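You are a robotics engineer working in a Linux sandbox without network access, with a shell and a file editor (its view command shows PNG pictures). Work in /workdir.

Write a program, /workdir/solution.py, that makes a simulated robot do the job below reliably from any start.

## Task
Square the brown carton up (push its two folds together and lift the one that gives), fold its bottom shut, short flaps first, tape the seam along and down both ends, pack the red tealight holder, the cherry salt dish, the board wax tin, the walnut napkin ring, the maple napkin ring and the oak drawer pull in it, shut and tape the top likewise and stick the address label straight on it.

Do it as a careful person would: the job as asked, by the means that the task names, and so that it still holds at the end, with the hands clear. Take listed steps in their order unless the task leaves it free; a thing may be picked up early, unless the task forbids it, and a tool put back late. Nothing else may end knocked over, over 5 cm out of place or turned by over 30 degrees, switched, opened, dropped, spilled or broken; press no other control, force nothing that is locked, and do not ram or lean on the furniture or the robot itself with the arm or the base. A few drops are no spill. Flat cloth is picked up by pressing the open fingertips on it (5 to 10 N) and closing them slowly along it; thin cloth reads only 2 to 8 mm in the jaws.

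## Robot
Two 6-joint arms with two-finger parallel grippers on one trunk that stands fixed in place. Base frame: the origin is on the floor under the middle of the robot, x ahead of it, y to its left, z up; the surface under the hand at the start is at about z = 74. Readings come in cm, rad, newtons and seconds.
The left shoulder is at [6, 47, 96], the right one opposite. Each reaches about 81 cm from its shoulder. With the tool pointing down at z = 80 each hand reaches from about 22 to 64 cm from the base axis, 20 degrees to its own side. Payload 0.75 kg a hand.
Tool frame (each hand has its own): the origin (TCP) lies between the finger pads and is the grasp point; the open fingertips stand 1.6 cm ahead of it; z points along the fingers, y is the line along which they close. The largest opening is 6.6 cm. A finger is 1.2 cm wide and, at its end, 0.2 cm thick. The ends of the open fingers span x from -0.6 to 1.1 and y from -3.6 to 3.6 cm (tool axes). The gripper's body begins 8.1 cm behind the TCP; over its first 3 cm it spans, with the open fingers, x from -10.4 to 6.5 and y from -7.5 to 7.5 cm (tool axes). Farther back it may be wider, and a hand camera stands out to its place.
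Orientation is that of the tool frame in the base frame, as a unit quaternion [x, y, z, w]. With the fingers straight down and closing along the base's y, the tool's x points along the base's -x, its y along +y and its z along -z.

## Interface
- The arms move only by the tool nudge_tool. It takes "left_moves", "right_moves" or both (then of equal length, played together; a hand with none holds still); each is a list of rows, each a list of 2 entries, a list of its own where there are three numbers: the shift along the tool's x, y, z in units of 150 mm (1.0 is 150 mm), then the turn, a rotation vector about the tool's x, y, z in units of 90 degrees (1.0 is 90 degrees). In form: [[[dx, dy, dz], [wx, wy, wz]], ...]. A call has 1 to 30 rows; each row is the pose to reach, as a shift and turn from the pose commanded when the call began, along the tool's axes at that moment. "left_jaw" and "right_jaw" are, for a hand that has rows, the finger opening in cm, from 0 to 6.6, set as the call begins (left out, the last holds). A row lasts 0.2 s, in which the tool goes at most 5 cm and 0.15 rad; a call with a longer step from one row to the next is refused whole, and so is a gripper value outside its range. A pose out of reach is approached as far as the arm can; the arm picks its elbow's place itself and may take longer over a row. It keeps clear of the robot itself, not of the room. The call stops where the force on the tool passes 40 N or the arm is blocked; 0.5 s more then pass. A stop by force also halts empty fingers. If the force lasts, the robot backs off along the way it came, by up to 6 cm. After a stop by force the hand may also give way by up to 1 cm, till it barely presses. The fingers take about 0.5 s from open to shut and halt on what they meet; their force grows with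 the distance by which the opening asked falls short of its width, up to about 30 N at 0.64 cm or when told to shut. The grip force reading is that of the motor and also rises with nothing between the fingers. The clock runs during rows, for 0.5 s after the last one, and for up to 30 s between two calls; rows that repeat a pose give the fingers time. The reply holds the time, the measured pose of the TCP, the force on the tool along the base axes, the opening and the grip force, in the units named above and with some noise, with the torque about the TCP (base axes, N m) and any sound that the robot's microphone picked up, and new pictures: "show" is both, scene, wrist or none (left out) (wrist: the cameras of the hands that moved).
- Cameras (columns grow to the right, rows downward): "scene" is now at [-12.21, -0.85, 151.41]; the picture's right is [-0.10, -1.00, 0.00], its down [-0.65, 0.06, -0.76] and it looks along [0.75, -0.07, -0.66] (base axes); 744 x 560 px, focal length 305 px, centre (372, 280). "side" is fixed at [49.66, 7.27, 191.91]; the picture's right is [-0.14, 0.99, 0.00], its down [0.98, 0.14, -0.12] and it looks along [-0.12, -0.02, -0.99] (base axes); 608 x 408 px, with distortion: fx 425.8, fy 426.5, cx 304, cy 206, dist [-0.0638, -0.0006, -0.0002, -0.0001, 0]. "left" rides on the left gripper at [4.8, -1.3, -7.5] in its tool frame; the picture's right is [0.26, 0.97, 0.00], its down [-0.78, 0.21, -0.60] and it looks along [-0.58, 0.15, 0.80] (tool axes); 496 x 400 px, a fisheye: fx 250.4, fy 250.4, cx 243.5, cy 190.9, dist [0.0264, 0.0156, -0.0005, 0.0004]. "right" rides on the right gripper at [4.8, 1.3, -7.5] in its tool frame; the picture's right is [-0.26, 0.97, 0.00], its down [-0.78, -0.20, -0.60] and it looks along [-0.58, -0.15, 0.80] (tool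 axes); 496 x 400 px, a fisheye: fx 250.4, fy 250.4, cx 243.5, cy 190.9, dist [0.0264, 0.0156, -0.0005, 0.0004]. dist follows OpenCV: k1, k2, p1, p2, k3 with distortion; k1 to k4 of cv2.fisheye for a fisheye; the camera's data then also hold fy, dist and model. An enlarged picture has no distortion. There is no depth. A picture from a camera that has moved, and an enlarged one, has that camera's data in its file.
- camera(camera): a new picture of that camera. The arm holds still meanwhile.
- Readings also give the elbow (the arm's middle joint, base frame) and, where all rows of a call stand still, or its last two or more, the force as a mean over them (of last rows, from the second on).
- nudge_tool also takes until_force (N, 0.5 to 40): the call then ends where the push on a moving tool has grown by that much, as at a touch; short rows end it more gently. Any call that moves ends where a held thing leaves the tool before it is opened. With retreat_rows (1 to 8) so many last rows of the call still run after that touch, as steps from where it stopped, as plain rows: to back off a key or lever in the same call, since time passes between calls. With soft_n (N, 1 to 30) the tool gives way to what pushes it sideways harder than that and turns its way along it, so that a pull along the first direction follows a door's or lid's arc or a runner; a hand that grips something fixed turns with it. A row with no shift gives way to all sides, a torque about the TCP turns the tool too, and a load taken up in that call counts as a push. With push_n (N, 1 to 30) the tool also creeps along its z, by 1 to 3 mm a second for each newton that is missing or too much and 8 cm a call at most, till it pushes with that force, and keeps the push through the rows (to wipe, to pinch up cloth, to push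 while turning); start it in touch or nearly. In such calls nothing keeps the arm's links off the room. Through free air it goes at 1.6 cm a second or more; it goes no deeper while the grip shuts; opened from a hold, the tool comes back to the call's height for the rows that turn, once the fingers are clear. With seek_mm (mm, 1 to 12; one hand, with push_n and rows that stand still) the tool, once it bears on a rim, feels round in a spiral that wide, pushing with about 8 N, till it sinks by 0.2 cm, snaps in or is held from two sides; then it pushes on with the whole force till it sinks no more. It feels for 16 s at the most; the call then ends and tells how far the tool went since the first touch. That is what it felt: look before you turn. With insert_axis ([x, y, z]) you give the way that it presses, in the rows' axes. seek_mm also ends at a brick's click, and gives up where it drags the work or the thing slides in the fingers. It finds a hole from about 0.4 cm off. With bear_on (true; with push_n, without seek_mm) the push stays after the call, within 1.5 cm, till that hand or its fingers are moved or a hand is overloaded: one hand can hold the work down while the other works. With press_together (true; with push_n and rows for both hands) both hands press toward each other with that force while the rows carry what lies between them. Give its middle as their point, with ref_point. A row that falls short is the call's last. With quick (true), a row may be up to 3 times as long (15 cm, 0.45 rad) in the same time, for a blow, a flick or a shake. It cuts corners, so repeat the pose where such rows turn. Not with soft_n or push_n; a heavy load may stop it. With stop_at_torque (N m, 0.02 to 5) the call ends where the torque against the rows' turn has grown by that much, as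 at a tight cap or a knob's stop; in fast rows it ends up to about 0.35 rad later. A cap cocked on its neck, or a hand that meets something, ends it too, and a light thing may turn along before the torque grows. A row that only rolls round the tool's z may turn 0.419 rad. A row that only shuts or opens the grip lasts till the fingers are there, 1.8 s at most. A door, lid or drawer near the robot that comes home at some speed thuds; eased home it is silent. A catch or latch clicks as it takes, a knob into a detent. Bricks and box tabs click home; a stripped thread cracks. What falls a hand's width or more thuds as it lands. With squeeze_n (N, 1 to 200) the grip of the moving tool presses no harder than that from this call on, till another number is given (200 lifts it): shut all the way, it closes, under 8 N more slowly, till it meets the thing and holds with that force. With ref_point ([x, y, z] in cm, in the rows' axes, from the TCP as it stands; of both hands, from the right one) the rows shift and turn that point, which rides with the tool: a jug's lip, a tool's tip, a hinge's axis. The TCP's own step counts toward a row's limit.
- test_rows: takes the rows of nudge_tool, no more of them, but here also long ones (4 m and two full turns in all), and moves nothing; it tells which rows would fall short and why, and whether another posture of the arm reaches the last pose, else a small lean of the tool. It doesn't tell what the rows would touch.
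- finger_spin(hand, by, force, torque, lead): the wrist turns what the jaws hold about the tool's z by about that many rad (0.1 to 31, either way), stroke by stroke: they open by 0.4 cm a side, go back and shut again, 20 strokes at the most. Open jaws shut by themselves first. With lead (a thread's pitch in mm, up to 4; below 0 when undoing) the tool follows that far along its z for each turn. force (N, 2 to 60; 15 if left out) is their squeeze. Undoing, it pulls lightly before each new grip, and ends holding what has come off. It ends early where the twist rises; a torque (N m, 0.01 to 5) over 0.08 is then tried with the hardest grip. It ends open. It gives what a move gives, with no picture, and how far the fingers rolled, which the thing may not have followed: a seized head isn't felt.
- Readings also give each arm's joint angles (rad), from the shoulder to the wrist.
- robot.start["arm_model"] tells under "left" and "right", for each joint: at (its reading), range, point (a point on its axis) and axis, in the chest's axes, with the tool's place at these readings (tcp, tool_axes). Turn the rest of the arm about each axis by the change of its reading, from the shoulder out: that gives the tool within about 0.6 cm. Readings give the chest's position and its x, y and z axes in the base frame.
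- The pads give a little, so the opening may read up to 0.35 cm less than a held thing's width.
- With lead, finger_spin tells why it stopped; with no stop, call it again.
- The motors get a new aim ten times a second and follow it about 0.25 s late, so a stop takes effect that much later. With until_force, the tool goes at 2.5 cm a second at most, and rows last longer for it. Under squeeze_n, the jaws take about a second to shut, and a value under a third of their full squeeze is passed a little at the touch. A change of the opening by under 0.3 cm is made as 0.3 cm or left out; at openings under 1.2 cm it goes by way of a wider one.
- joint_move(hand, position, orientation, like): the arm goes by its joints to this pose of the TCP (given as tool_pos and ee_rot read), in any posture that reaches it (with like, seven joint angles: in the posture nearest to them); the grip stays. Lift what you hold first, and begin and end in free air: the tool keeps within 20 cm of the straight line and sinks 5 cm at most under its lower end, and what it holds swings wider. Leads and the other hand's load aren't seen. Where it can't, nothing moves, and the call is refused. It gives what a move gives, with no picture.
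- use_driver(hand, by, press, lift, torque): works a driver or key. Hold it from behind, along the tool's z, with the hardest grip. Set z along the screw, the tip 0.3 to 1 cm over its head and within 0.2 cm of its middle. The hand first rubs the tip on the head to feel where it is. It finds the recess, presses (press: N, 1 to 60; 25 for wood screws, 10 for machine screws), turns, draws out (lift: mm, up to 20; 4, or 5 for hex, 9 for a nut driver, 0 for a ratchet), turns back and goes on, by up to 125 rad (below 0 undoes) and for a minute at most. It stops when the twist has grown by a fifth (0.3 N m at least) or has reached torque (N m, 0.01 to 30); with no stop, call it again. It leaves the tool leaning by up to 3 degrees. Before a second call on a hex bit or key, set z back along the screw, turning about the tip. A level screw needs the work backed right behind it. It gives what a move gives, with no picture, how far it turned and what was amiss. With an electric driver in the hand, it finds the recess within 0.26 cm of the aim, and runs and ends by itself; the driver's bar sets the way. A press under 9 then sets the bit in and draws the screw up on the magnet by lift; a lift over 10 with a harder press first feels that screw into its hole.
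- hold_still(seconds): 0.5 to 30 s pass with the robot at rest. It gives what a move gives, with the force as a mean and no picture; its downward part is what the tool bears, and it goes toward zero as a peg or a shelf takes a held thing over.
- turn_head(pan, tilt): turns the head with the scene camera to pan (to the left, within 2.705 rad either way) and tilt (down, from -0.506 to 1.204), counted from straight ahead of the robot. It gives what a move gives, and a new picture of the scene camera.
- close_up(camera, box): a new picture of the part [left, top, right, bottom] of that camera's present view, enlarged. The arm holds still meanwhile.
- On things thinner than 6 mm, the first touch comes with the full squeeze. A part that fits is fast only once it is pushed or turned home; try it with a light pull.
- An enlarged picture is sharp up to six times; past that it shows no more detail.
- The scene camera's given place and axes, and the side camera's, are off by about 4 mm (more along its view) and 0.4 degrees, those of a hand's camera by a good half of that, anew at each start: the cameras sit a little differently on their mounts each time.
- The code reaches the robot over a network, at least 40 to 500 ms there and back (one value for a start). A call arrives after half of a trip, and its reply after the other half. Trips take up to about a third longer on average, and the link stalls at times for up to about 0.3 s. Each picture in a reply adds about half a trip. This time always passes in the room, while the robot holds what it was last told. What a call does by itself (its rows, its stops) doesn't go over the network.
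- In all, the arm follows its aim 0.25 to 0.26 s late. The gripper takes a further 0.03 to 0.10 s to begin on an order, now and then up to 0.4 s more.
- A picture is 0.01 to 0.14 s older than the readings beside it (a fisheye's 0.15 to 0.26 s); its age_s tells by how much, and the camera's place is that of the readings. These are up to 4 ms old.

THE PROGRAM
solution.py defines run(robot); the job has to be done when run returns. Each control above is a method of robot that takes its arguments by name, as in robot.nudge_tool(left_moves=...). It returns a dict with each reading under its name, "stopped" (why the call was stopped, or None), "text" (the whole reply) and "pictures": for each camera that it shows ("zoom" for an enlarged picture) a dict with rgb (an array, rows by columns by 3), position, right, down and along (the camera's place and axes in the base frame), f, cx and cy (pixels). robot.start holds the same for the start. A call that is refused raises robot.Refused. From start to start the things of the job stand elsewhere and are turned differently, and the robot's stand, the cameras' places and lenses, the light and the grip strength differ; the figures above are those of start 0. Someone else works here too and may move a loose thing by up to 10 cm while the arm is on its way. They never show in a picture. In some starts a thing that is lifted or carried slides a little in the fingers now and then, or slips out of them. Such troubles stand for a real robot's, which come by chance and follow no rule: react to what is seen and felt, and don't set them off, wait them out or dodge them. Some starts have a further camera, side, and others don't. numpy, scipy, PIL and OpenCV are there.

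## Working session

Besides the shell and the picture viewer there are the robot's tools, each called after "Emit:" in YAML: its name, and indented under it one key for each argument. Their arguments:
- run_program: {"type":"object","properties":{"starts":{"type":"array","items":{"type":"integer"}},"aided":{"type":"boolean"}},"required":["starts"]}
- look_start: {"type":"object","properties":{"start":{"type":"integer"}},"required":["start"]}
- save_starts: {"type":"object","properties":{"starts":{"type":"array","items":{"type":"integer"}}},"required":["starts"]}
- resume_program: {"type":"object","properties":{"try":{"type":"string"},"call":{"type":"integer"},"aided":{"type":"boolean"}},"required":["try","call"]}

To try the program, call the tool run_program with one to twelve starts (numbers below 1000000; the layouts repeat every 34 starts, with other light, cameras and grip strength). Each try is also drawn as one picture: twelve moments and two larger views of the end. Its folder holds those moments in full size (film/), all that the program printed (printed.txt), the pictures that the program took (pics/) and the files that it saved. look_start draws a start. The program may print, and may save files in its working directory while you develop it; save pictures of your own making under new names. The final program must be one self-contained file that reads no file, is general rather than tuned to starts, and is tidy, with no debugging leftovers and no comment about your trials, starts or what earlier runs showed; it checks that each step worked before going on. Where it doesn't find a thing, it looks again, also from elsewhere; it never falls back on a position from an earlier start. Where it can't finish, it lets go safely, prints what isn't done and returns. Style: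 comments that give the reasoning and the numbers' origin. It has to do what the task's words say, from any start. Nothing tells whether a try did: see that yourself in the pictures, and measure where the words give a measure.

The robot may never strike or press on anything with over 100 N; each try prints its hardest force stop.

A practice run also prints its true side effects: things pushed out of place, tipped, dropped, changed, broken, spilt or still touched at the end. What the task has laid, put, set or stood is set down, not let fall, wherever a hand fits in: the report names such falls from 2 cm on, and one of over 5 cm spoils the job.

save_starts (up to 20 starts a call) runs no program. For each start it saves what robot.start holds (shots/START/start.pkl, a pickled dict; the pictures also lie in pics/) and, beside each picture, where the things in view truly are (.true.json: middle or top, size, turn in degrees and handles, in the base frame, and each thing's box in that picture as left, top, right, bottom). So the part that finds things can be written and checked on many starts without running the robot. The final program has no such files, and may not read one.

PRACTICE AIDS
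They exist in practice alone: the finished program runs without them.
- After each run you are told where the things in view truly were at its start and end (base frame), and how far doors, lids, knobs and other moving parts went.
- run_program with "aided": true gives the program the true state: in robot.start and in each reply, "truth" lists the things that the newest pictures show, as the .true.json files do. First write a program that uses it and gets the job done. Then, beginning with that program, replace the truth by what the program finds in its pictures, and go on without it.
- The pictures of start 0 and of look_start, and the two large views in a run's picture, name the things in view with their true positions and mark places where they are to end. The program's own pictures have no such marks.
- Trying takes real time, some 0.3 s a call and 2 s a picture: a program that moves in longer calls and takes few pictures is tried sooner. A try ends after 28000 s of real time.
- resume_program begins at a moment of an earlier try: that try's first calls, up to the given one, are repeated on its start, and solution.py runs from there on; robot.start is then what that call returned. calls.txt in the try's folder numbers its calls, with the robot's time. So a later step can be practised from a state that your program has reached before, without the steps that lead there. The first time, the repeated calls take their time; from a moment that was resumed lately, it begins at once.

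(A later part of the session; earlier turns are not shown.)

Emit:
run_program:
  starts: [20,15,2,5,8,13,19,22,25,26,29,32]
  aided: true

```text
start 20: the program ran to its end; ended at 959 s after 437 calls; force stops 0; side effects: none; picture: runs/088_start20/film.png
truly, at the start (base frame, cm): brown carton middle [44.9, -8.3, 74.2], turned -101.0 degrees; red tealight holder middle [43.9, 26.4, 76.9], turned 71.0 degrees; brown carton inside top [40.6, -7.5, 82.3], turned -101.0 degrees; cherry salt dish middle [63.2, 29.2, 76.7], turned 71.0 degrees; board wax tin middle [46.7, 34.7, 76.3], turned 71.0 degrees; walnut napkin ring middle [60.4, 20.8, 76.7], turned 71.0 degrees; maple napkin ring middle [55.0, 31.9, 76.7], turned 71.0 degrees; oak drawer pull middle [52.1, 23.6, 76.9], turned 71.0 degrees; address label middle [50.9, -58.1, 81.5], turned -119.0 degrees; brown carton left bottom flap middle [36.9, -3.7, 74.8], turned to 0.0 degrees (shut 90.0, open 0.0); brown carton front bottom flap middle [36.0, -6.6, 74.2], turned to 0.0 degrees (shut 90.0, open 0.0); brown carton left wall middle [45.5, -5.3, 74.8], turned to 2.0 degrees (shut 90.0, open 0.0); brown carton back bottom flap middle [33.0, -22.3, 75.1], turned to 0.0 degrees (shut 90.0, open 0.0); brown carton back wall middle [41.9, -24.0, 75.1], turned to 178.0 degrees (shut 90.0, open 0.0); brown carton left top flap middle [54.1, -7.0, 74.8], turned to 0.0 degrees (shut 90.0, open 0.0); brown carton front top flap middle [53.9, -10.0, 74.2], turned to 0.0 degrees (shut 90.0, open 0.0)
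truly, at the end (base frame, cm): brown carton middle [28.9, -5.2, 87.1], turned -27.0 degrees; red tealight holder middle [43.9, 26.4, 76.9], turned 71.0 degrees; brown carton inside top [32.6, 2.1, 91.6], turned -27.0 degrees; cherry salt dish middle [63.2, 29.2, 76.7], turned 71.0 degrees; board wax tin middle [46.7, 34.7, 76.3], turned 71.0 degrees; walnut napkin ring middle [60.4, 20.8, 76.7], turned 71.0 degrees; maple napkin ring middle [55.0, 31.9, 76.7], turned 71.0 degrees; oak drawer pull middle [52.1, 23.6, 76.9], turned 71.0 degrees; address label middle [50.9, -58.1, 81.5], turned -119.0 degrees; brown carton back wall middle [36.6, 9.2, 87.1], turned to 91.0 degrees (shut 90.0, open 0.0); brown carton left wall middle [22.8, 7.1, 87.1], turned to 89.0 degrees (shut 90.0, open 0.0); brown carton left bottom flap middle [26.4, 5.2, 91.8], turned to 90.0 degrees (shut 90.0, open 0.0); brown carton back bottom flap middle [34.8, 5.6, 92.2], turned to 90.3 degrees (shut 90.0, open 0.0); label feeder middle [53.8, -59.7, 77.7], turned -119.0 degrees; order board middle [53.6, 27.8, 74.6], turned 71.0 degrees; brown carton front bottom flap middle [30.8, -1.6, 92.2], turned to 90.2 degrees (shut 90.0, open 0.0)
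truly, parts that move: brown carton left bottom flap turns from 90 (shut) to 0 (open) degrees: 0 at the start, 0 to 148.4 on the way, 90 at the end; brown carton front bottom flap turns from 90 (shut) to 0 (open) degrees: 0 at the start, -4.7 to 90.4 on the way, 90.2 at the end; brown carton left wall turns from 90 (shut) to 0 (open) degrees: 2 at the start, 2 to 135 on the way, 89 at the end; brown carton back bottom flap turns from 90 (shut) to 0 (open) degrees: 0 at the start, -6.6 to 90.4 on the way, 90.3 at the end; brown carton back wall turns from 90 (shut) to 0 (open) degrees: 178 at the start, 45 to 178 on the way, 91 at the end; brown carton left top flap turns from 90 (shut) to 0 (open) degrees: 0 at the start, 0 to 0 on the way, 0 at the end; brown carton front top flap turns from 90 (shut) to 0 (open) degrees: 0 at the start, 0 to 1.8 on the way, 0.8 at the end; brown carton back top flap turns from 90 (shut) to 0 (open) degrees: 0 at the start, -0.2 to 6 on the way, 0.8 at the end
The tape gun has left the fingers before it was laid down.
Trouble with shutting and taping its bottom: stopped in row 15 (right hand): the held thing left the tool; the commanded pose is now the measured one.
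Trouble with shutting and taping its bottom: tape is missing on the far end and the seam and the near end.
Trouble with shutting and taping its bottom: tape is missing on the far end and the seam.
Not done: shutting and taping its bottom.
The tape gun has left the fingers before it was laid down.
The tape gun has left the fingers before it was laid down.

start 15: the program ran to its end; ended at 1034 s after 431 calls; force stops 0; side effects: none; picture: runs/088_start15/film.png
truly, at the start (base frame, cm): brown carton middle [40.7, -3.5, 74.2], turned -71.0 degrees; red tealight holder middle [40.6, 21.8, 76.9], turned 92.0 degrees; brown carton inside top [36.5, -5.0, 82.3], turned -71.0 degrees; cherry salt dish middle [57.6, 31.2, 76.7], turned 92.0 degrees; board wax tin middle [40.2, 30.5, 76.3], turned 92.0 degrees; walnut napkin ring middle [58.0, 22.5, 76.7], turned 92.0 degrees; maple napkin ring middle [48.9, 30.9, 76.7], turned 92.0 degrees; oak drawer pull middle [49.3, 22.1, 76.9], turned 92.0 degrees; address label middle [50.1, -60.8, 81.5], turned -73.0 degrees; brown carton left bottom flap middle [31.4, -3.6, 74.8], turned to 0.0 degrees (shut 90.0, open 0.0); brown carton front bottom flap middle [32.1, -6.5, 74.2], turned to 0.0 degrees (shut 90.0, open 0.0); order board middle [49.1, 26.5, 74.6], turned 92.0 degrees; brown carton left wall middle [39.7, -0.7, 74.8], turned to 2.0 degrees (shut 90.0, open 0.0); brown carton back bottom flap middle [37.3, -21.6, 75.1], turned to 0.0 degrees (shut 90.0, open 0.0); brown carton left top flap middle [48.0, 2.2, 74.8], turned to 0.0 degrees (shut 90.0, open 0.0); brown carton front top flap middle [49.3, -0.5, 74.2], turned to 0.0 degrees (shut 90.0, open 0.0)
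truly, at the end (base frame, cm): brown carton middle [30.4, -1.9, 87.1], turned -3.0 degrees; red tealight holder middle [40.6, 21.8, 76.9], turned 92.0 degrees; brown carton inside top [30.9, 6.3, 91.6], turned -3.0 degrees; cherry salt dish middle [57.6, 31.2, 76.7], turned 92.0 degrees; board wax tin middle [40.2, 30.5, 76.3], turned 92.0 degrees; walnut napkin ring middle [58.0, 22.5, 76.7], turned 92.0 degrees; maple napkin ring middle [48.9, 30.9, 76.7], turned 92.0 degrees; oak drawer pull middle [49.3, 22.1, 76.9], turned 92.0 degrees; address label middle [50.1, -60.8, 81.5], turned -73.0 degrees; brown carton back wall middle [31.6, 14.4, 87.1], turned to 91.0 degrees (shut 90.0, open 0.0); brown carton back bottom flap middle [31.4, 10.4, 92.2], turned to 90.1 degrees (shut 90.0, open 0.0); brown carton left bottom flap middle [23.9, 6.6, 91.8], turned to 89.9 degrees (shut 90.0, open 0.0); brown carton back top flap middle [31.6, 14.3, 78.0], turned to 1.4 degrees (shut 90.0, open 0.0); brown carton left wall middle [19.9, 6.9, 87.1], turned to 89.0 degrees (shut 90.0, open 0.0); label feeder middle [53.2, -59.8, 77.7], turned -73.0 degrees; order board middle [49.1, 26.5, 74.6], turned 92.0 degrees
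truly, parts that move: brown carton left bottom flap turns from 90 (shut) to 0 (open) degrees: 0 at the start, 0 to 151.4 on the way, 89.9 at the end; brown carton front bottom flap turns from 90 (shut) to 0 (open) degrees: 0 at the start, -3.1 to 90.5 on the way, 90.2 at the end; brown carton left wall turns from 90 (shut) to 0 (open) degrees: 2 at the start, 2 to 135 on the way, 89 at the end; brown carton back bottom flap turns from 90 (shut) to 0 (open) degrees: 0 at the start, -5.2 to 90.4 on the way, 90.1 at the end; brown carton left top flap turns from 90 (shut) to 0 (open) degrees: 0 at the start, 0 to 0 on the way, 0 at the end; brown carton front top flap turns from 90 (shut) to 0 (open) degrees: 0 at the start, 0 to 1.3 on the way, 0.8 at the end; brown carton back wall turns from 90 (shut) to 0 (open) degrees: 178 at the start, 45 to 178 on the way, 91 at the end; brown carton back top flap turns from 90 (shut) to 0 (open) degrees: 0 at the start, -1.4 to 1.4 on the way, 1.4 at the end
Trouble with shutting and taping its bottom: tape is missing on the far end and the seam.
Trouble with shutting and taping its bottom: tape is missing on the far end and the seam.
Trouble with shutting and taping its bottom: tape is missing on the far end and the seam.
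Not done: shutting and taping its bottom.
The tape gun has left the fingers before it was laid down.
The tape gun has left the fingers before it was laid down.

start 2: the program ran to its end; ended at 785 s after 327 calls; force stops 0; side effects: none; picture: runs/088_start2/film.png
truly, at the start (base frame, cm): brown carton middle [47.5, 6.7, 74.2], turned -99.0 degrees; red tealight holder middle [54.6, 38.9, 76.9], turned -88.0 degrees; brown carton inside top [43.1, 7.4, 82.3], turned -99.0 degrees; cherry salt dish middle [37.6, 29.3, 76.7], turned -88.0 degrees; board wax tin middle [55.0, 30.1, 76.3], turned -88.0 degrees; walnut napkin ring middle [37.2, 38.1, 76.7], turned -88.0 degrees; maple napkin ring middle [46.3, 29.7, 76.7], turned -88.0 degrees; oak drawer pull middle [45.9, 38.5, 76.9], turned -88.0 degrees; address label middle [56.0, -47.8, 81.5], turned -126.0 degrees; brown carton back bottom flap middle [36.1, -7.7, 75.1], turned to 0.0 degrees (shut 90.0, open 0.0); brown carton back wall middle [45.1, -9.1, 75.1], turned to 178.0 degrees (shut 90.0, open 0.0); order board middle [46.1, 34.1, 74.6], turned -88.0 degrees; brown carton front bottom flap middle [38.4, 8.1, 74.2], turned to 0.0 degrees (shut 90.0, open 0.0); brown carton left bottom flap middle [39.3, 11.0, 74.8], turned to 0.0 degrees (shut 90.0, open 0.0); brown carton back top flap middle [54.1, -10.5, 75.1], turned to 0.0 degrees (shut 90.0, open 0.0); brown carton left wall middle [47.9, 9.7, 74.8], turned to 2.0 degrees (shut 90.0, open 0.0)
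truly, at the end (base frame, cm): brown carton middle [37.1, 4.3, 87.1], turned 9.0 degrees; red tealight holder middle [54.6, 38.9, 76.9], turned -88.0 degrees; brown carton inside top [35.9, 12.4, 91.6], turned 9.0 degrees; cherry salt dish middle [37.6, 29.3, 76.7], turned -88.0 degrees; board wax tin middle [55.0, 30.1, 76.3], turned -88.0 degrees; walnut napkin ring middle [37.2, 38.1, 76.7], turned -88.0 degrees; maple napkin ring middle [46.3, 29.7, 76.7], turned -88.0 degrees; oak drawer pull middle [45.9, 38.5, 76.9], turned -88.0 degrees; address label middle [56.0, -47.8, 81.5], turned -126.0 degrees; brown carton back wall middle [34.3, 20.4, 87.1], turned to 88.9 degrees (shut 90.0, open 0.0); brown carton back bottom flap middle [34.9, 16.4, 92.2], turned to 90.3 degrees (shut 90.0, open 0.0); brown carton left bottom flap middle [28.6, 11.4, 91.8], turned to 90.0 degrees (shut 90.0, open 0.0); brown carton back top flap middle [34.3, 20.3, 78.0], turned to 1.5 degrees (shut 90.0, open 0.0); brown carton left wall middle [24.6, 10.7, 87.1], turned to 91.1 degrees (shut 90.0, open 0.0); order board middle [46.1, 34.1, 74.6], turned -88.0 degrees; brown carton right bottom flap middle [42.8, 13.4, 91.6], turned to 93.3 degrees (shut 90.0, open 0.0)
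truly, parts that move: brown carton back bottom flap turns from 90 (shut) to 0 (open) degrees: 0 at the start, -6 to 90.5 on the way, 90.3 at the end; brown carton back wall turns from 90 (shut) to 0 (open) degrees: 178 at the start, 45 to 178 on the way, 88.9 at the end; brown carton front bottom flap turns from 90 (shut) to 0 (open) degrees: 0 at the start, -3.7 to 90.5 on the way, 90.2 at the end; brown carton left bottom flap turns from 90 (shut) to 0 (open) degrees: 0 at the start, 0 to 150.9 on the way, 90 at the end; brown carton back top flap turns from 90 (shut) to 0 (open) degrees: 0 at the start, 0 to 1.5 on the way, 1.5 at the end; brown carton left wall turns from 90 (shut) to 0 (open) degrees: 2 at the start, 2 to 97.1 on the way, 91.1 at the end; brown carton left top flap turns from 90 (shut) to 0 (open) degrees: 0 at the start, 0 to 0 on the way, 0 at the end; brown carton front top flap turns from 90 (shut) to 0 (open) degrees: 0 at the start, 0 to 1.4 on the way, 0.2 at the end
The carton is packed, taped and labelled.
The tape gun has left the fingers before it was laid down.
The tape gun has left the fingers before it was laid down.
The tape gun has left the fingers before it was laid down.

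start 5: the program ran to its end; ended at 659 s after 254 calls; force stops 0; side effects: none; picture: runs/088_start5/film.png
truly, at the start (base frame, cm): brown carton middle [42.3, 10.5, 74.2], turned -74.0 degrees; red tealight holder middle [46.3, 31.6, 76.9], turned 86.0 degrees; brown carton inside top [38.0, 9.3, 82.3], turned -74.0 degrees; cherry salt dish middle [64.3, 39.1, 76.7], turned 86.0 degrees; board wax tin middle [47.0, 40.4, 76.3], turned 86.0 degrees; walnut napkin ring middle [63.6, 30.3, 76.7], turned 86.0 degrees; maple napkin ring middle [55.6, 39.7, 76.7], turned 86.0 degrees; oak drawer pull middle [55.0, 31.0, 76.9], turned 86.0 degrees; address label middle [51.6, -45.1, 81.5], turned -105.0 degrees; brown carton back bottom flap middle [38.0, -7.4, 75.1], turned to 0.0 degrees (shut 90.0, open 0.0); brown carton front bottom flap middle [33.6, 8.0, 74.2], turned to 0.0 degrees (shut 90.0, open 0.0); brown carton left wall middle [41.5, 13.4, 74.8], turned to 2.0 degrees (shut 90.0, open 0.0); brown carton left bottom flap middle [33.1, 11.0, 74.8], turned to 0.0 degrees (shut 90.0, open 0.0); brown carton left top flap middle [49.9, 15.9, 74.8], turned to 0.0 degrees (shut 90.0, open 0.0); order board middle [55.3, 35.3, 74.6], turned 86.0 degrees; brown carton back wall middle [46.8, -4.8, 75.1], turned to 178.0 degrees (shut 90.0, open 0.0)
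truly, at the end (base frame, cm): brown carton middle [26.3, -4.3, 87.1], turned -38.0 degrees; red tealight holder middle [46.3, 31.6, 76.9], turned 86.0 degrees; brown carton inside top [31.4, 2.1, 91.6], turned -38.0 degrees; cherry salt dish middle [64.3, 39.1, 76.7], turned 86.0 degrees; board wax tin middle [47.0, 40.4, 76.3], turned 86.0 degrees; walnut napkin ring middle [63.6, 30.3, 76.7], turned 86.0 degrees; maple napkin ring middle [55.6, 39.7, 76.7], turned 86.0 degrees; oak drawer pull middle [55.0, 31.0, 76.9], turned 86.0 degrees; address label middle [51.6, -45.1, 81.5], turned -105.0 degrees; brown carton left wall middle [22.7, 9.0, 87.1], turned to 89.2 degrees (shut 90.0, open 0.0); brown carton left bottom flap middle [25.9, 6.4, 91.8], turned to 90.1 degrees (shut 90.0, open 0.0); label feeder middle [54.8, -45.9, 77.7], turned -105.0 degrees; brown carton back wall middle [36.7, 8.4, 87.1], turned to 90.8 degrees (shut 90.0, open 0.0); brown carton back bottom flap middle [34.1, 5.2, 92.2], turned to 90.3 degrees (shut 90.0, open 0.0); order board middle [55.3, 35.3, 74.6], turned 86.0 degrees; brown carton left top flap middle [22.8, 9.0, 78.4], turned to 0.1 degrees (shut 90.0, open 0.0)
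truly, parts that move: brown carton back bottom flap turns from 90 (shut) to 0 (open) degrees: 0 at the start, -6.1 to 90.4 on the way, 90.3 at the end; brown carton front bottom flap turns from 90 (shut) to 0 (open) degrees: 0 at the start, -5.9 to 90.4 on the way, 90.2 at the end; brown carton left wall turns from 90 (shut) to 0 (open) degrees: 2 at the start, 2 to 135 on the way, 89.2 at the end; brown carton left bottom flap turns from 90 (shut) to 0 (open) degrees: 0 at the start, 0 to 150.9 on the way, 90.1 at the end; brown carton left top flap turns from 90 (shut) to 0 (open) degrees: 0 at the start, 0 to 0.1 on the way, 0.1 at the end; brown carton back wall turns from 90 (shut) to 0 (open) degrees: 178 at the start, 45 to 178 on the way, 90.8 at the end; brown carton front top flap turns from 90 (shut) to 0 (open) degrees: 0 at the start, 0 to 1.3 on the way, 1.3 at the end; brown carton right bottom flap turns from 90 (shut) to 0 (open) degrees: -0 at the start, -0 to 157.5 on the way, 93.1 at the end
The carton is packed, taped and labelled.
The tape gun has left the fingers before it was laid down.
The tape gun has left the fingers before it was laid down.

start 8: the program ran to its end; ended at 476 s after 218 calls; force stops 1, the hardest at 40 N; side effects: none; picture: runs/088_start8/film.png
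truly, at the start (base frame, cm): brown carton middle [49.3, 10.0, 74.2], turned -88.0 degrees; red tealight holder middle [44.8, 30.5, 76.9], turned 137.0 degrees; brown carton inside top [44.9, 9.8, 82.3], turned -88.0 degrees; cherry salt dish middle [50.1, 49.3, 76.7], turned 137.0 degrees; board wax tin middle [38.3, 36.5, 76.3], turned 137.0 degrees; walnut napkin ring middle [56.6, 43.3, 76.7], turned 137.0 degrees; maple napkin ring middle [44.2, 42.9, 76.7], turned 137.0 degrees; oak drawer pull middle [50.7, 36.9, 76.9], turned 137.0 degrees; address label middle [60.2, -42.4, 81.5], turned -100.0 degrees; brown carton back bottom flap middle [40.8, -6.3, 75.1], turned to 0.0 degrees (shut 90.0, open 0.0); brown carton back wall middle [49.9, -6.0, 75.1], turned to 178.0 degrees (shut 90.0, open 0.0); brown carton front bottom flap middle [40.2, 9.6, 74.2], turned to 0.0 degrees (shut 90.0, open 0.0); brown carton left bottom flap middle [40.5, 12.7, 74.8], turned to 0.0 degrees (shut 90.0, open 0.0); brown carton left wall middle [49.2, 13.0, 74.8], turned to 2.0 degrees (shut 90.0, open 0.0); red tape gun middle [48.1, -23.5, 76.9], turned 2.0 degrees; brown carton back top flap middle [59.0, -5.7, 75.1], turned to 0.0 degrees (shut 90.0, open 0.0)
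truly, at the end (base frame, cm): brown carton middle [27.9, -4.3, 87.1], turned -27.0 degrees; red tealight holder middle [44.8, 30.5, 76.9], turned 137.0 degrees; brown carton inside top [31.6, 3.0, 91.6], turned -27.0 degrees; cherry salt dish middle [50.1, 49.3, 76.7], turned 137.0 degrees; board wax tin middle [38.3, 36.5, 76.3], turned 137.0 degrees; walnut napkin ring middle [56.6, 43.3, 76.7], turned 137.0 degrees; maple napkin ring middle [44.2, 42.9, 76.7], turned 137.0 degrees; oak drawer pull middle [50.7, 36.9, 76.9], turned 137.0 degrees; address label middle [60.2, -42.4, 81.5], turned -100.0 degrees; order board middle [47.5, 39.9, 74.6], turned 137.0 degrees; brown carton back wall middle [35.6, 10.1, 87.1], turned to 91.7 degrees (shut 90.0, open 0.0); brown carton left bottom flap middle [25.4, 6.0, 91.8], turned to 90.1 degrees (shut 90.0, open 0.0); brown carton left wall middle [21.8, 7.9, 87.1], turned to 88.3 degrees (shut 90.0, open 0.0); brown carton back bottom flap middle [33.8, 6.5, 92.2], turned to 90.3 degrees (shut 90.0, open 0.0); brown carton back top flap middle [35.6, 10.1, 78.0], turned to 1.1 degrees (shut 90.0, open 0.0); brown carton left top flap middle [21.8, 7.9, 78.4], turned to 0.1 degrees (shut 90.0, open 0.0)
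truly, parts that move: brown carton back bottom flap turns from 90 (shut) to 0 (open) degrees: 0 at the start, -7.2 to 90.3 on the way, 90.3 at the end; brown carton back wall turns from 90 (shut) to 0 (open) degrees: 178 at the start, 45 to 178 on the way, 91.7 at the end; brown carton front bottom flap turns from 90 (shut) to 0 (open) degrees: 0 at the start, -6.7 to 90.3 on the way, 90.2 at the end; brown carton left bottom flap turns from 90 (shut) to 0 (open) degrees: 0 at the start, 0 to 149.2 on the way, 90.1 at the end; brown carton left wall turns from 90 (shut) to 0 (open) degrees: 2 at the start, 2 to 135 on the way, 88.3 at the end; brown carton back top flap turns from 90 (shut) to 0 (open) degrees: 0 at the start, -0.2 to 1.1 on the way, 1.1 at the end; brown carton left top flap turns from 90 (shut) to 0 (open) degrees: 0 at the start, 0 to 0.1 on the way, 0.1 at the end; brown carton front top flap turns from 90 (shut) to 0 (open) degrees: 0 at the start, 0 to 1.3 on the way, 1.3 at the end
The carton is packed, taped and labelled.
The tape gun has left the fingers before it was laid down.

start 13: the program ran to its end; ended at 695 s after 282 calls; force stops 0; side effects: none; picture: runs/088_start13/film.png
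truly, at the start (base frame, cm): brown carton middle [36.6, 7.7, 74.2], turned -88.0 degrees; red tealight holder middle [53.0, 33.0, 76.9], turned -141.0 degrees; brown carton inside top [32.2, 7.5, 82.3], turned -88.0 degrees; cherry salt dish middle [35.2, 41.0, 76.7], turned -141.0 degrees; board wax tin middle [46.1, 27.5, 76.3], turned -141.0 degrees; walnut napkin ring middle [42.1, 46.5, 76.7], turned -141.0 degrees; maple napkin ring middle [40.7, 34.2, 76.7], turned -141.0 degrees; oak drawer pull middle [47.5, 39.8, 76.9], turned -141.0 degrees; address label middle [48.2, -51.4, 81.5], turned -61.0 degrees; brown carton front bottom flap middle [27.5, 7.4, 74.2], turned to 0.0 degrees (shut 90.0, open 0.0); brown carton left bottom flap middle [27.8, 10.4, 74.8], turned to 0.0 degrees (shut 90.0, open 0.0); brown carton back bottom flap middle [28.1, -8.6, 75.1], turned to 0.0 degrees (shut 90.0, open 0.0); brown carton left wall middle [36.5, 10.7, 74.8], turned to 2.0 degrees (shut 90.0, open 0.0); brown carton back wall middle [37.2, -8.3, 75.1], turned to 178.0 degrees (shut 90.0, open 0.0); brown carton front top flap middle [45.7, 8.0, 74.2], turned to 0.0 degrees (shut 90.0, open 0.0); brown carton left top flap middle [45.3, 11.0, 74.8], turned to 0.0 degrees (shut 90.0, open 0.0)
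truly, at the end (base frame, cm): brown carton middle [30.3, -7.5, 87.1], turned -31.0 degrees; red tealight holder middle [53.0, 33.0, 76.9], turned -141.0 degrees; brown carton inside top [34.5, -0.5, 91.6], turned -31.0 degrees; cherry salt dish middle [35.2, 41.0, 76.7], turned -141.0 degrees; board wax tin middle [46.1, 27.5, 76.3], turned -141.0 degrees; walnut napkin ring middle [42.1, 46.5, 76.7], turned -141.0 degrees; maple napkin ring middle [40.7, 34.2, 76.7], turned -141.0 degrees; oak drawer pull middle [47.5, 39.8, 76.9], turned -141.0 degrees; address label middle [48.2, -51.4, 81.5], turned -61.0 degrees; order board middle [44.1, 37.0, 74.6], turned -141.0 degrees; label feeder middle [51.1, -49.8, 77.7], turned -61.0 degrees; brown carton front bottom flap middle [32.4, -4.0, 92.2], turned to 90.2 degrees (shut 90.0, open 0.0); brown carton left wall middle [25.2, 5.2, 87.1], turned to 88.3 degrees (shut 90.0, open 0.0); brown carton left bottom flap middle [28.6, 3.0, 91.8], turned to 90.0 degrees (shut 90.0, open 0.0); brown carton back wall middle [39.2, 6.3, 87.1], turned to 91.7 degrees (shut 90.0, open 0.0); brown carton right bottom flap middle [40.9, -4.2, 91.6], turned to 93.2 degrees (shut 90.0, open 0.0)
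truly, parts that move: brown carton front bottom flap turns from 90 (shut) to 0 (open) degrees: 0 at the start, -5.6 to 90.3 on the way, 90.2 at the end; brown carton left bottom flap turns from 90 (shut) to 0 (open) degrees: 0 at the start, 0 to 150.1 on the way, 90 at the end; brown carton back bottom flap turns from 90 (shut) to 0 (open) degrees: 0 at the start, -6.1 to 90.4 on the way, 90.3 at the end; brown carton left wall turns from 90 (shut) to 0 (open) degrees: 2 at the start, 2 to 135 on the way, 88.3 at the end; brown carton back wall turns from 90 (shut) to 0 (open) degrees: 178 at the start, 45 to 178 on the way, 91.7 at the end; brown carton front top flap turns from 90 (shut) to 0 (open) degrees: 0 at the start, 0 to 1.4 on the way, 1.4 at the end; brown carton left top flap turns from 90 (shut) to 0 (open) degrees: 0 at the start, 0 to 0 on the way, 0 at the end; brown carton back top flap turns from 90 (shut) to 0 (open) degrees: 0 at the start, 0 to 1 on the way, 1 at the end
The carton is packed, taped and labelled.
The tape gun has left the fingers before it was laid down.
The tape gun has left the fingers before it was laid down.

start 19: the program ran to its end; ended at 932 s after 381 calls; force stops 0; side effects: none; picture: runs/088_start19/film.png
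truly, at the start (base frame, cm): brown carton middle [46.8, 0.1, 74.2], turned -106.0 degrees; red tealight holder middle [59.8, 25.3, 76.9], turned -178.0 degrees; brown carton inside top [42.6, 1.4, 82.3], turned -106.0 degrees; cherry salt dish middle [50.4, 42.3, 76.7], turned -178.0 degrees; board wax tin middle [51.0, 25.0, 76.3], turned -178.0 degrees; walnut napkin ring middle [59.2, 42.6, 76.7], turned -178.0 degrees; maple napkin ring middle [50.7, 33.6, 76.7], turned -178.0 degrees; oak drawer pull middle [59.5, 34.0, 76.9], turned -178.0 degrees; address label middle [48.1, -55.6, 81.5], turned -80.0 degrees; order board middle [55.1, 33.8, 74.6], turned -178.0 degrees; brown carton back bottom flap middle [33.5, -12.6, 75.1], turned to 0.0 degrees (shut 90.0, open 0.0); brown carton front bottom flap middle [38.1, 2.7, 74.2], turned to 0.0 degrees (shut 90.0, open 0.0); brown carton left bottom flap middle [39.3, 5.5, 74.8], turned to 0.0 degrees (shut 90.0, open 0.0); brown carton back wall middle [42.3, -15.2, 75.1], turned to 178.0 degrees (shut 90.0, open 0.0); brown carton left wall middle [47.7, 3.0, 74.8], turned to 2.0 degrees (shut 90.0, open 0.0); brown carton left top flap middle [56.1, 0.5, 74.8], turned to 0.0 degrees (shut 90.0, open 0.0)
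truly, at the end (base frame, cm): brown carton middle [31.6, 5.6, 87.1], turned -13.0 degrees; red tealight holder middle [59.8, 25.3, 76.9], turned -178.0 degrees; brown carton inside top [33.5, 13.5, 91.6], turned -13.0 degrees; cherry salt dish middle [50.4, 42.3, 76.7], turned -178.0 degrees; board wax tin middle [51.0, 25.0, 76.3], turned -178.0 degrees; walnut napkin ring middle [59.2, 42.6, 76.7], turned -178.0 degrees; maple napkin ring middle [50.7, 33.6, 76.7], turned -178.0 degrees; oak drawer pull middle [59.5, 34.0, 76.9], turned -178.0 degrees; address label middle [48.1, -55.6, 81.5], turned -80.0 degrees; brown carton back wall middle [35.7, 21.4, 87.1], turned to 91.2 degrees (shut 90.0, open 0.0); brown carton back bottom flap middle [34.8, 17.4, 92.2], turned to 90.3 degrees (shut 90.0, open 0.0); brown carton left bottom flap middle [26.7, 15.0, 91.8], turned to 90.0 degrees (shut 90.0, open 0.0); brown carton left wall middle [22.8, 16.1, 87.1], turned to 88.8 degrees (shut 90.0, open 0.0); brown carton back top flap middle [35.7, 21.3, 78.0], turned to 1.4 degrees (shut 90.0, open 0.0); brown carton front bottom flap middle [32.6, 9.5, 92.2], turned to 90.2 degrees (shut 90.0, open 0.0); brown carton right bottom flap middle [40.6, 11.9, 91.7], turned to 92.3 degrees (shut 90.0, open 0.0)
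truly, parts that move: brown carton back bottom flap turns from 90 (shut) to 0 (open) degrees: 0 at the start, -7.1 to 90.4 on the way, 90.3 at the end; brown carton front bottom flap turns from 90 (shut) to 0 (open) degrees: 0 at the start, -3.9 to 90.3 on the way, 90.2 at the end; brown carton left bottom flap turns from 90 (shut) to 0 (open) degrees: 0 at the start, 0 to 150.7 on the way, 90 at the end; brown carton back wall turns from 90 (shut) to 0 (open) degrees: 178 at the start, 45 to 178 on the way, 91.2 at the end; brown carton left wall turns from 90 (shut) to 0 (open) degrees: 2 at the start, 2 to 135 on the way, 88.8 at the end; brown carton left top flap turns from 90 (shut) to 0 (open) degrees: 0 at the start, 0 to 0.1 on the way, 0.1 at the end; brown carton front top flap turns from 90 (shut) to 0 (open) degrees: 0 at the start, 0 to 1.5 on the way, 0.8 at the end; brown carton right bottom flap turns from 90 (shut) to 0 (open) degrees: -0 at the start, -0 to 158 on the way, 92.3 at the end
The carton is packed, taped and labelled.
The tape gun has left the fingers before it was laid down.
The tape gun has left the fingers before it was laid down.
The tape gun has left the fingers before it was laid down.

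start 22: the program ran to its end; ended at 587 s after 235 calls; force stops 0; side effects: carton left is still touched; picture: runs/088_start22/film.png
truly, at the start (base frame, cm): brown carton middle [47.3, 7.7, 74.2], turned -91.0 degrees; red tealight holder middle [63.8, 46.1, 76.9], turned -79.0 degrees; brown carton inside top [42.8, 7.8, 82.3], turned -91.0 degrees; cherry salt dish middle [48.4, 34.2, 76.7], turned -79.0 degrees; board wax tin middle [65.5, 37.5, 76.3], turned -79.0 degrees; walnut napkin ring middle [46.7, 42.9, 76.7], turned -79.0 degrees; maple napkin ring middle [56.9, 35.8, 76.7], turned -79.0 degrees; oak drawer pull middle [55.3, 44.5, 76.9], turned -79.0 degrees; address label middle [66.2, -49.6, 81.5], turned -79.0 degrees; brown carton back bottom flap middle [37.9, -8.1, 75.1], turned to 0.0 degrees (shut 90.0, open 0.0); brown carton back wall middle [47.1, -8.3, 75.1], turned to 178.0 degrees (shut 90.0, open 0.0); brown carton front bottom flap middle [38.1, 7.8, 74.2], turned to 0.0 degrees (shut 90.0, open 0.0); brown carton left bottom flap middle [38.6, 10.9, 74.8], turned to 0.0 degrees (shut 90.0, open 0.0); brown carton left wall middle [47.3, 10.7, 74.8], turned to 2.0 degrees (shut 90.0, open 0.0); brown carton back top flap middle [56.2, -8.4, 75.1], turned to 0.0 degrees (shut 90.0, open 0.0); order board middle [56.1, 40.2, 74.6], turned -79.0 degrees
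truly, at the end (base frame, cm): brown carton middle [26.5, -4.8, 85.9], turned -33.0 degrees; red tealight holder middle [63.8, 46.1, 76.9], turned -79.0 degrees; brown carton inside top [29.6, 2.1, 91.3], turned -33.0 degrees; cherry salt dish middle [48.4, 34.2, 76.7], turned -79.0 degrees; board wax tin middle [65.5, 37.5, 76.3], turned -79.0 degrees; walnut napkin ring middle [46.7, 42.9, 76.7], turned -79.0 degrees; maple napkin ring middle [56.9, 35.8, 76.7], turned -79.0 degrees; oak drawer pull middle [55.3, 44.5, 76.9], turned -79.0 degrees; address label middle [66.2, -49.6, 81.5], turned -79.0 degrees; brown carton back wall middle [35.1, 9.0, 88.1], turned to 90.6 degrees (shut 90.0, open 0.0); brown carton left bottom flap middle [23.8, 5.9, 90.0], turned to 90.0 degrees (shut 90.0, open 0.0); brown carton back bottom flap middle [31.7, 5.6, 92.5], turned to 89.9 degrees (shut 90.0, open 0.0); brown carton left wall middle [21.6, 8.1, 84.7], turned to 89.4 degrees (shut 90.0, open 0.0); order board middle [56.1, 40.2, 74.6], turned -79.0 degrees; brown carton back top flap middle [37.3, 8.9, 79.2], turned to 1.2 degrees (shut 90.0, open 0.0); brown carton front bottom flap middle [27.3, -1.3, 91.3], turned to 90.0 degrees (shut 90.0, open 0.0)
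truly, parts that move: brown carton back bottom flap turns from 90 (shut) to 0 (open) degrees: 0 at the start, -5.6 to 90.3 on the way, 89.9 at the end; brown carton back wall turns from 90 (shut) to 0 (open) degrees: 178 at the start, 45 to 178 on the way, 90.6 at the end; brown carton front bottom flap turns from 90 (shut) to 0 (open) degrees: 0 at the start, -3 to 90.3 on the way, 90 at the end; brown carton left bottom flap turns from 90 (shut) to 0 (open) degrees: 0 at the start, 0 to 153.4 on the way, 90 at the end; brown carton left wall turns from 90 (shut) to 0 (open) degrees: 2 at the start, 2 to 135 on the way, 89.4 at the end; brown carton back top flap turns from 90 (shut) to 0 (open) degrees: 0 at the start, 0 to 1.3 on the way, 1.2 at the end; brown carton left top flap turns from 90 (shut) to 0 (open) degrees: 0 at the start, 0 to 0 on the way, 0 at the end; brown carton front top flap turns from 90 (shut) to 0 (open) degrees: 0 at the start, 0 to 1.3 on the way, 1.1 at the end
The carton is packed, taped and labelled.
The tape gun has left the fingers before it was laid down.

start 25: the program ran to its end; ended at 682 s after 305 calls; force stops 0; side effects: none; picture: runs/088_start25/film.png
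truly, at the start (base frame, cm): red tealight holder middle [55.4, 25.1, 76.9], turned 166.0 degrees; brown carton inside top [41.2, 6.9, 82.3], turned -121.0 degrees; cherry salt dish middle [51.0, 44.1, 76.7], turned 166.0 degrees; board wax tin middle [46.8, 27.2, 76.3], turned 166.0 degrees; walnut napkin ring middle [59.6, 42.0, 76.7], turned 166.0 degrees; maple napkin ring middle [48.9, 35.7, 76.7], turned 166.0 degrees; oak drawer pull middle [57.5, 33.5, 76.9], turned 166.0 degrees; address label middle [49.2, -51.0, 81.5], turned -74.0 degrees; brown carton back bottom flap middle [28.9, -4.3, 75.1], turned to 0.0 degrees (shut 90.0, open 0.0); brown carton back wall middle [36.7, -9.1, 75.1], turned to 178.0 degrees (shut 90.0, open 0.0); brown carton front bottom flap middle [37.2, 9.3, 74.2], turned to 0.0 degrees (shut 90.0, open 0.0); brown carton left bottom flap middle [39.1, 11.7, 74.8], turned to 0.0 degrees (shut 90.0, open 0.0); brown carton left wall middle [46.6, 7.2, 74.8], turned to 2.0 degrees (shut 90.0, open 0.0); brown carton back top flap middle [44.5, -13.8, 75.1], turned to 0.0 degrees (shut 90.0, open 0.0); order board middle [53.2, 34.6, 74.6], turned 166.0 degrees; brown carton front top flap middle [52.9, -0.2, 74.2], turned to 0.0 degrees (shut 90.0, open 0.0)
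truly, at the end (base frame, cm): brown carton middle [34.2, 0.9, 87.1], turned 3.0 degrees; red tealight holder middle [55.4, 25.1, 76.9], turned 166.0 degrees; brown carton inside top [33.7, 9.1, 91.6], turned 3.0 degrees; cherry salt dish middle [51.0, 44.1, 76.7], turned 166.0 degrees; board wax tin middle [46.8, 27.2, 76.3], turned 166.0 degrees; walnut napkin ring middle [59.6, 42.0, 76.7], turned 166.0 degrees; maple napkin ring middle [48.9, 35.7, 76.7], turned 166.0 degrees; oak drawer pull middle [57.5, 33.5, 76.9], turned 166.0 degrees; address label middle [49.2, -51.0, 81.5], turned -74.0 degrees; brown carton back wall middle [33.5, 17.3, 87.1], turned to 90.9 degrees (shut 90.0, open 0.0); brown carton back bottom flap middle [33.8, 13.2, 92.2], turned to 90.3 degrees (shut 90.0, open 0.0); brown carton left bottom flap middle [26.8, 8.7, 91.8], turned to 90.5 degrees (shut 90.0, open 0.0); label feeder middle [52.4, -50.1, 77.7], turned -74.0 degrees; brown carton back top flap middle [33.5, 17.2, 78.0], turned to 1.3 degrees (shut 90.0, open 0.0); brown carton left wall middle [22.7, 8.5, 87.1], turned to 89.1 degrees (shut 90.0, open 0.0); brown carton right bottom flap middle [41.0, 9.6, 91.7], turned to 91.4 degrees (shut 90.0, open 0.0)
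truly, parts that move: brown carton back bottom flap turns from 90 (shut) to 0 (open) degrees: 0 at the start, -5 to 90.4 on the way, 90.3 at the end; brown carton back wall turns from 90 (shut) to 0 (open) degrees: 178 at the start, 45 to 178 on the way, 90.9 at the end; brown carton front bottom flap turns from 90 (shut) to 0 (open) degrees: 0 at the start, -4.5 to 90.4 on the way, 90.3 at the end; brown carton left bottom flap turns from 90 (shut) to 0 (open) degrees: 0 at the start, 0 to 150.9 on the way, 90.5 at the end; brown carton left wall turns from 90 (shut) to 0 (open) degrees: 2 at the start, 2 to 135 on the way, 89.1 at the end; brown carton back top flap turns from 90 (shut) to 0 (open) degrees: 0 at the start, -0.4 to 1.3 on the way, 1.3 at the end; brown carton front top flap turns from 90 (shut) to 0 (open) degrees: 0 at the start, 0 to 1.4 on the way, 1.1 at the end; brown carton left top flap turns from 90 (shut) to 0 (open) degrees: 0 at the start, 0 to 0 on the way, 0 at the end
The carton is packed, taped and labelled.
The tape gun has left the fingers before it was laid down.
The tape gun has left the fingers before it was laid down.
The tape gun has left the fingers before it was laid down.

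start 26: the program ran to its end; ended at 511 s after 230 calls; force stops 0; side effects: none; picture: runs/088_start26/film.png
truly, at the start (base frame, cm): brown carton middle [47.0, 4.2, 74.2], turned -84.0 degrees; red tealight holder middle [51.6, 27.1, 76.9], turned 100.0 degrees; brown carton inside top [42.5, 3.7, 82.3], turned -84.0 degrees; cherry salt dish middle [67.2, 38.7, 76.7], turned 100.0 degrees; board wax tin middle [50.1, 35.8, 76.3], turned 100.0 degrees; walnut napkin ring middle [68.7, 30.0, 76.7], turned 100.0 degrees; maple napkin ring middle [58.7, 37.2, 76.7], turned 100.0 degrees; oak drawer pull middle [60.1, 28.6, 76.9], turned 100.0 degrees; address label middle [55.6, -47.8, 81.5], turned -76.0 degrees; order board middle [59.4, 32.9, 74.6], turned 100.0 degrees; brown carton back bottom flap middle [39.7, -12.7, 75.1], turned to 0.0 degrees (shut 90.0, open 0.0); brown carton front bottom flap middle [37.9, 3.2, 74.2], turned to 0.0 degrees (shut 90.0, open 0.0); brown carton left bottom flap middle [38.0, 6.2, 74.8], turned to 0.0 degrees (shut 90.0, open 0.0); brown carton left wall middle [46.6, 7.2, 74.8], turned to 2.0 degrees (shut 90.0, open 0.0); brown carton back wall middle [48.8, -11.7, 75.1], turned to 178.0 degrees (shut 90.0, open 0.0); brown carton left top flap middle [55.3, 8.2, 74.8], turned to 0.0 degrees (shut 90.0, open 0.0)
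truly, at the end (base frame, cm): brown carton middle [36.0, -7.1, 87.1], turned -31.0 degrees; red tealight holder middle [51.6, 27.1, 76.9], turned 100.0 degrees; brown carton inside top [40.2, -0.1, 91.6], turned -31.0 degrees; cherry salt dish middle [67.2, 38.7, 76.7], turned 100.0 degrees; board wax tin middle [50.1, 35.8, 76.3], turned 100.0 degrees; walnut napkin ring middle [68.7, 30.0, 76.7], turned 100.0 degrees; maple napkin ring middle [58.7, 37.2, 76.7], turned 100.0 degrees; oak drawer pull middle [60.1, 28.6, 76.9], turned 100.0 degrees; address label middle [55.6, -47.8, 81.5], turned -76.0 degrees; red tape gun middle [49.6, -32.6, 79.1], turned 163.0 degrees; brown carton left wall middle [30.6, 5.6, 87.1], turned to 89.7 degrees (shut 90.0, open 0.0); brown carton left bottom flap middle [34.1, 3.5, 91.8], turned to 90.0 degrees (shut 90.0, open 0.0); label feeder middle [58.8, -47.0, 77.7], turned -76.0 degrees; brown carton front bottom flap middle [38.1, -3.6, 92.2], turned to 90.2 degrees (shut 90.0, open 0.0)
truly, parts that move: brown carton back bottom flap turns from 90 (shut) to 0 (open) degrees: 0 at the start, -7.6 to 90.3 on the way, 90.3 at the end; brown carton front bottom flap turns from 90 (shut) to 0 (open) degrees: 0 at the start, -5.7 to 90.3 on the way, 90.2 at the end; brown carton left bottom flap turns from 90 (shut) to 0 (open) degrees: 0 at the start, 0 to 150.8 on the way, 90 at the end; brown carton left wall turns from 90 (shut) to 0 (open) degrees: 2 at the start, 2 to 135 on the way, 89.7 at the end; brown carton back wall turns from 90 (shut) to 0 (open) degrees: 178 at the start, 45 to 178 on the way, 90.3 at the end; brown carton left top flap turns from 90 (shut) to 0 (open) degrees: 0 at the start, 0 to 0 on the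 way, 0 at the end; brown carton front top flap turns from 90 (shut) to 0 (open) degrees: 0 at the start, 0 to 1.1 on the way, 1.1 at the end; brown carton right bottom flap turns from 90 (shut) to 0 (open) degrees: -0 at the start, -0 to 147.5 on the way, 90 at the end
The carton is packed, taped and labelled.
The tape gun has left the fingers before it was laid down.

start 29: the program ran to its end; ended at 512 s after 241 calls; force stops 0; side effects: none; picture: runs/088_start29/film.png
truly, at the start (base frame, cm): brown carton middle [42.1, -6.0, 74.2], turned -94.0 degrees; red tealight holder middle [46.5, 29.6, 76.9], turned 4.0 degrees; brown carton inside top [37.6, -5.6, 82.3], turned -94.0 degrees; cherry salt dish middle [56.5, 12.8, 76.7], turned 4.0 degrees; board wax tin middle [55.3, 30.2, 76.3], turned 4.0 degrees; walnut napkin ring middle [47.7, 12.2, 76.7], turned 4.0 degrees; maple napkin ring middle [55.9, 21.5, 76.7], turned 4.0 degrees; oak drawer pull middle [47.1, 20.9, 76.9], turned 4.0 degrees; address label middle [54.9, -59.1, 81.5], turned -98.0 degrees; brown carton back bottom flap middle [31.7, -21.2, 75.1], turned to 0.0 degrees (shut 90.0, open 0.0); brown carton front bottom flap middle [33.0, -5.3, 74.2], turned to 0.0 degrees (shut 90.0, open 0.0); brown carton left bottom flap middle [33.6, -2.3, 74.8], turned to 0.0 degrees (shut 90.0, open 0.0); brown carton back wall middle [40.8, -21.9, 75.1], turned to 178.0 degrees (shut 90.0, open 0.0); brown carton left wall middle [42.3, -3.0, 74.8], turned to 2.0 degrees (shut 90.0, open 0.0); brown carton back top flap middle [50.0, -22.6, 75.1], turned to 0.0 degrees (shut 90.0, open 0.0); brown carton front top flap middle [51.2, -6.7, 74.2], turned to 0.0 degrees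 (shut 90.0, open 0.0)
truly, at the end (base frame, cm): brown carton middle [30.1, -2.8, 87.1], turned -37.0 degrees; red tealight holder middle [46.5, 29.6, 76.9], turned 4.0 degrees; brown carton inside top [35.0, 3.8, 91.6], turned -37.0 degrees; cherry salt dish middle [56.5, 12.8, 76.7], turned 4.0 degrees; board wax tin middle [55.3, 30.2, 76.3], turned 4.0 degrees; walnut napkin ring middle [47.8, 12.2, 76.7], turned 4.0 degrees; maple napkin ring middle [55.9, 21.5, 76.7], turned 4.0 degrees; oak drawer pull middle [47.1, 20.9, 76.9], turned 4.0 degrees; address label middle [54.9, -59.1, 81.5], turned -98.0 degrees; brown carton left wall middle [26.2, 10.3, 87.1], turned to 88.1 degrees (shut 90.0, open 0.0); brown carton left bottom flap middle [29.4, 7.8, 91.8], turned to 90.0 degrees (shut 90.0, open 0.0); brown carton back wall middle [40.3, 10.0, 87.1], turned to 91.9 degrees (shut 90.0, open 0.0); brown carton back bottom flap middle [37.8, 6.8, 92.2], turned to 90.3 degrees (shut 90.0, open 0.0); brown carton left top flap middle [26.2, 10.3, 78.4], turned to 0.0 degrees (shut 90.0, open 0.0); red tape gun middle [36.7, -13.5, 76.9], turned 153.0 degrees
truly, parts that move: brown carton back bottom flap turns from 90 (shut) to 0 (open) degrees: 0 at the start, -5.4 to 90.4 on the way, 90.3 at the end; brown carton front bottom flap turns from 90 (shut) to 0 (open) degrees: 0 at the start, -4.4 to 90.3 on the way, 90.2 at the end; brown carton left bottom flap turns from 90 (shut) to 0 (open) degrees: 0 at the start, 0 to 147.9 on the way, 90 at the end; brown carton back wall turns from 90 (shut) to 0 (open) degrees: 178 at the start, 45 to 178 on the way, 91.9 at the end; brown carton left wall turns from 90 (shut) to 0 (open) degrees: 2 at the start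, 2 to 135 on the way, 88.1 at the end; brown carton back top flap turns from 90 (shut) to 0 (open) degrees: 0 at the start, -0.1 to 0.8 on the way, 0.8 at the end; brown carton front top flap turns from 90 (shut) to 0 (open) degrees: 0 at the start, 0 to 1.4 on the way, 1 at the end; brown carton left top flap turns from 90 (shut) to 0 (open) degrees: 0 at the start, 0 to 0 on the way, 0 at the end
The carton is packed, taped and labelled.
The tape gun has left the fingers before it was laid down.

start 32: the program ran to its end; ended at 629 s after 263 calls; force stops 0; side effects: none; picture: runs/088_start32/film.png
truly, at the start (base frame, cm): brown carton middle [46.2, 12.3, 74.2], turned -99.0 degrees; red tealight holder middle [55.2, 43.6, 76.9], turned -84.0 degrees; brown carton inside top [41.8, 13.0, 82.3], turned -99.0 degrees; cherry salt dish middle [38.7, 33.2, 76.7], turned -84.0 degrees; board wax tin middle [56.0, 34.9, 76.3], turned -84.0 degrees; walnut napkin ring middle [37.9, 41.9, 76.7], turned -84.0 degrees; maple napkin ring middle [47.4, 34.0, 76.7], turned -84.0 degrees; oak drawer pull middle [46.5, 42.8, 76.9], turned -84.0 degrees; address label middle [47.8, -43.0, 81.5], turned -89.0 degrees; brown carton back bottom flap middle [34.6, -2.0, 75.1], turned to 0.0 degrees (shut 90.0, open 0.0); order board middle [47.0, 38.4, 74.6], turned -84.0 degrees; brown carton front bottom flap middle [37.2, 13.7, 74.2], turned to 0.0 degrees (shut 90.0, open 0.0); brown carton back wall middle [43.6, -3.5, 75.1], turned to 178.0 degrees (shut 90.0, open 0.0); brown carton left bottom flap middle [38.0, 16.6, 74.8], turned to 0.0 degrees (shut 90.0, open 0.0); brown carton left wall middle [46.7, 15.2, 74.8], turned to 2.0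 degrees (shut 90.0, open 0.0); brown carton back top flap middle [52.6, -5.0, 75.1], turned to 0.0 degrees (shut 90.0, open 0.0)
truly, at the end (base frame, cm): brown carton middle [30.8, -8.1, 87.1], turned -34.0 degrees; red tealight holder middle [55.2, 43.6, 76.9], turned -84.0 degrees; brown carton inside top [35.4, -1.4, 91.6], turned -34.0 degrees; cherry salt dish middle [38.7, 33.2, 76.7], turned -84.0 degrees; board wax tin middle [56.0, 34.9, 76.3], turned -84.0 degrees; walnut napkin ring middle [37.9, 41.9, 76.7], turned -84.0 degrees; maple napkin ring middle [47.4, 34.0, 76.7], turned -84.0 degrees; oak drawer pull middle [46.5, 42.8, 76.9], turned -84.0 degrees; address label middle [47.8, -43.0, 81.5], turned -89.0 degrees; order board middle [47.0, 38.4, 74.6], turned -84.0 degrees; label feeder middle [51.1, -42.9, 77.7], turned -89.0 degrees; brown carton front bottom flap middle [33.1, -4.8, 92.2], turned to 90.2 degrees (shut 90.0, open 0.0); brown carton left wall middle [26.2, 4.9, 87.1], turned to 89.0 degrees (shut 90.0, open 0.0); brown carton left bottom flap middle [29.6, 2.5, 91.8], turned to 90.0 degrees (shut 90.0, open 0.0); brown carton back wall middle [40.2, 5.3, 87.1], turned to 91.0 degrees (shut 90.0, open 0.0); brown carton right wall middle [44.7, -7.7, 87.1], turned to 89.0 degrees (shut 90.0, open 0.0)
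truly, parts that move: brown carton back bottom flap turns from 90 (shut) to 0 (open) degrees: 0 at the start, -5.2 to 90.4 on the way, 90.3 at the end; brown carton front bottom flap turns from 90 (shut) to 0 (open) degrees: 0 at the start, -4.4 to 90.3 on the way, 90.2 at the end; brown carton back wall turns from 90 (shut) to 0 (open) degrees: 178 at the start, 45 to 178 on the way, 91 at the end; brown carton left bottom flap turns from 90 (shut) to 0 (open) degrees: 0 at the start, 0 to 149.4 on the way, 90 at the end; brown carton left wall turns from 90 (shut) to 0 (open) degrees: 2 at the start, 2 to 135 on the way, 89 at the end; brown carton back top flap turns from 90 (shut) to 0 (open) degrees: 0 at the start, -0.1 to 0.7 on the way, 0.7 at the end; brown carton left top flap turns from 90 (shut) to 0 (open) degrees: 0 at the start, 0 to 0 on the way, 0 at the end; brown carton front top flap turns from 90 (shut) to 0 (open) degrees: 0 at the start, 0 to 1.4 on the way, 1.4 at the end
The carton is packed, taped and labelled.
The tape gun has left the fingers before it was laid down.
```

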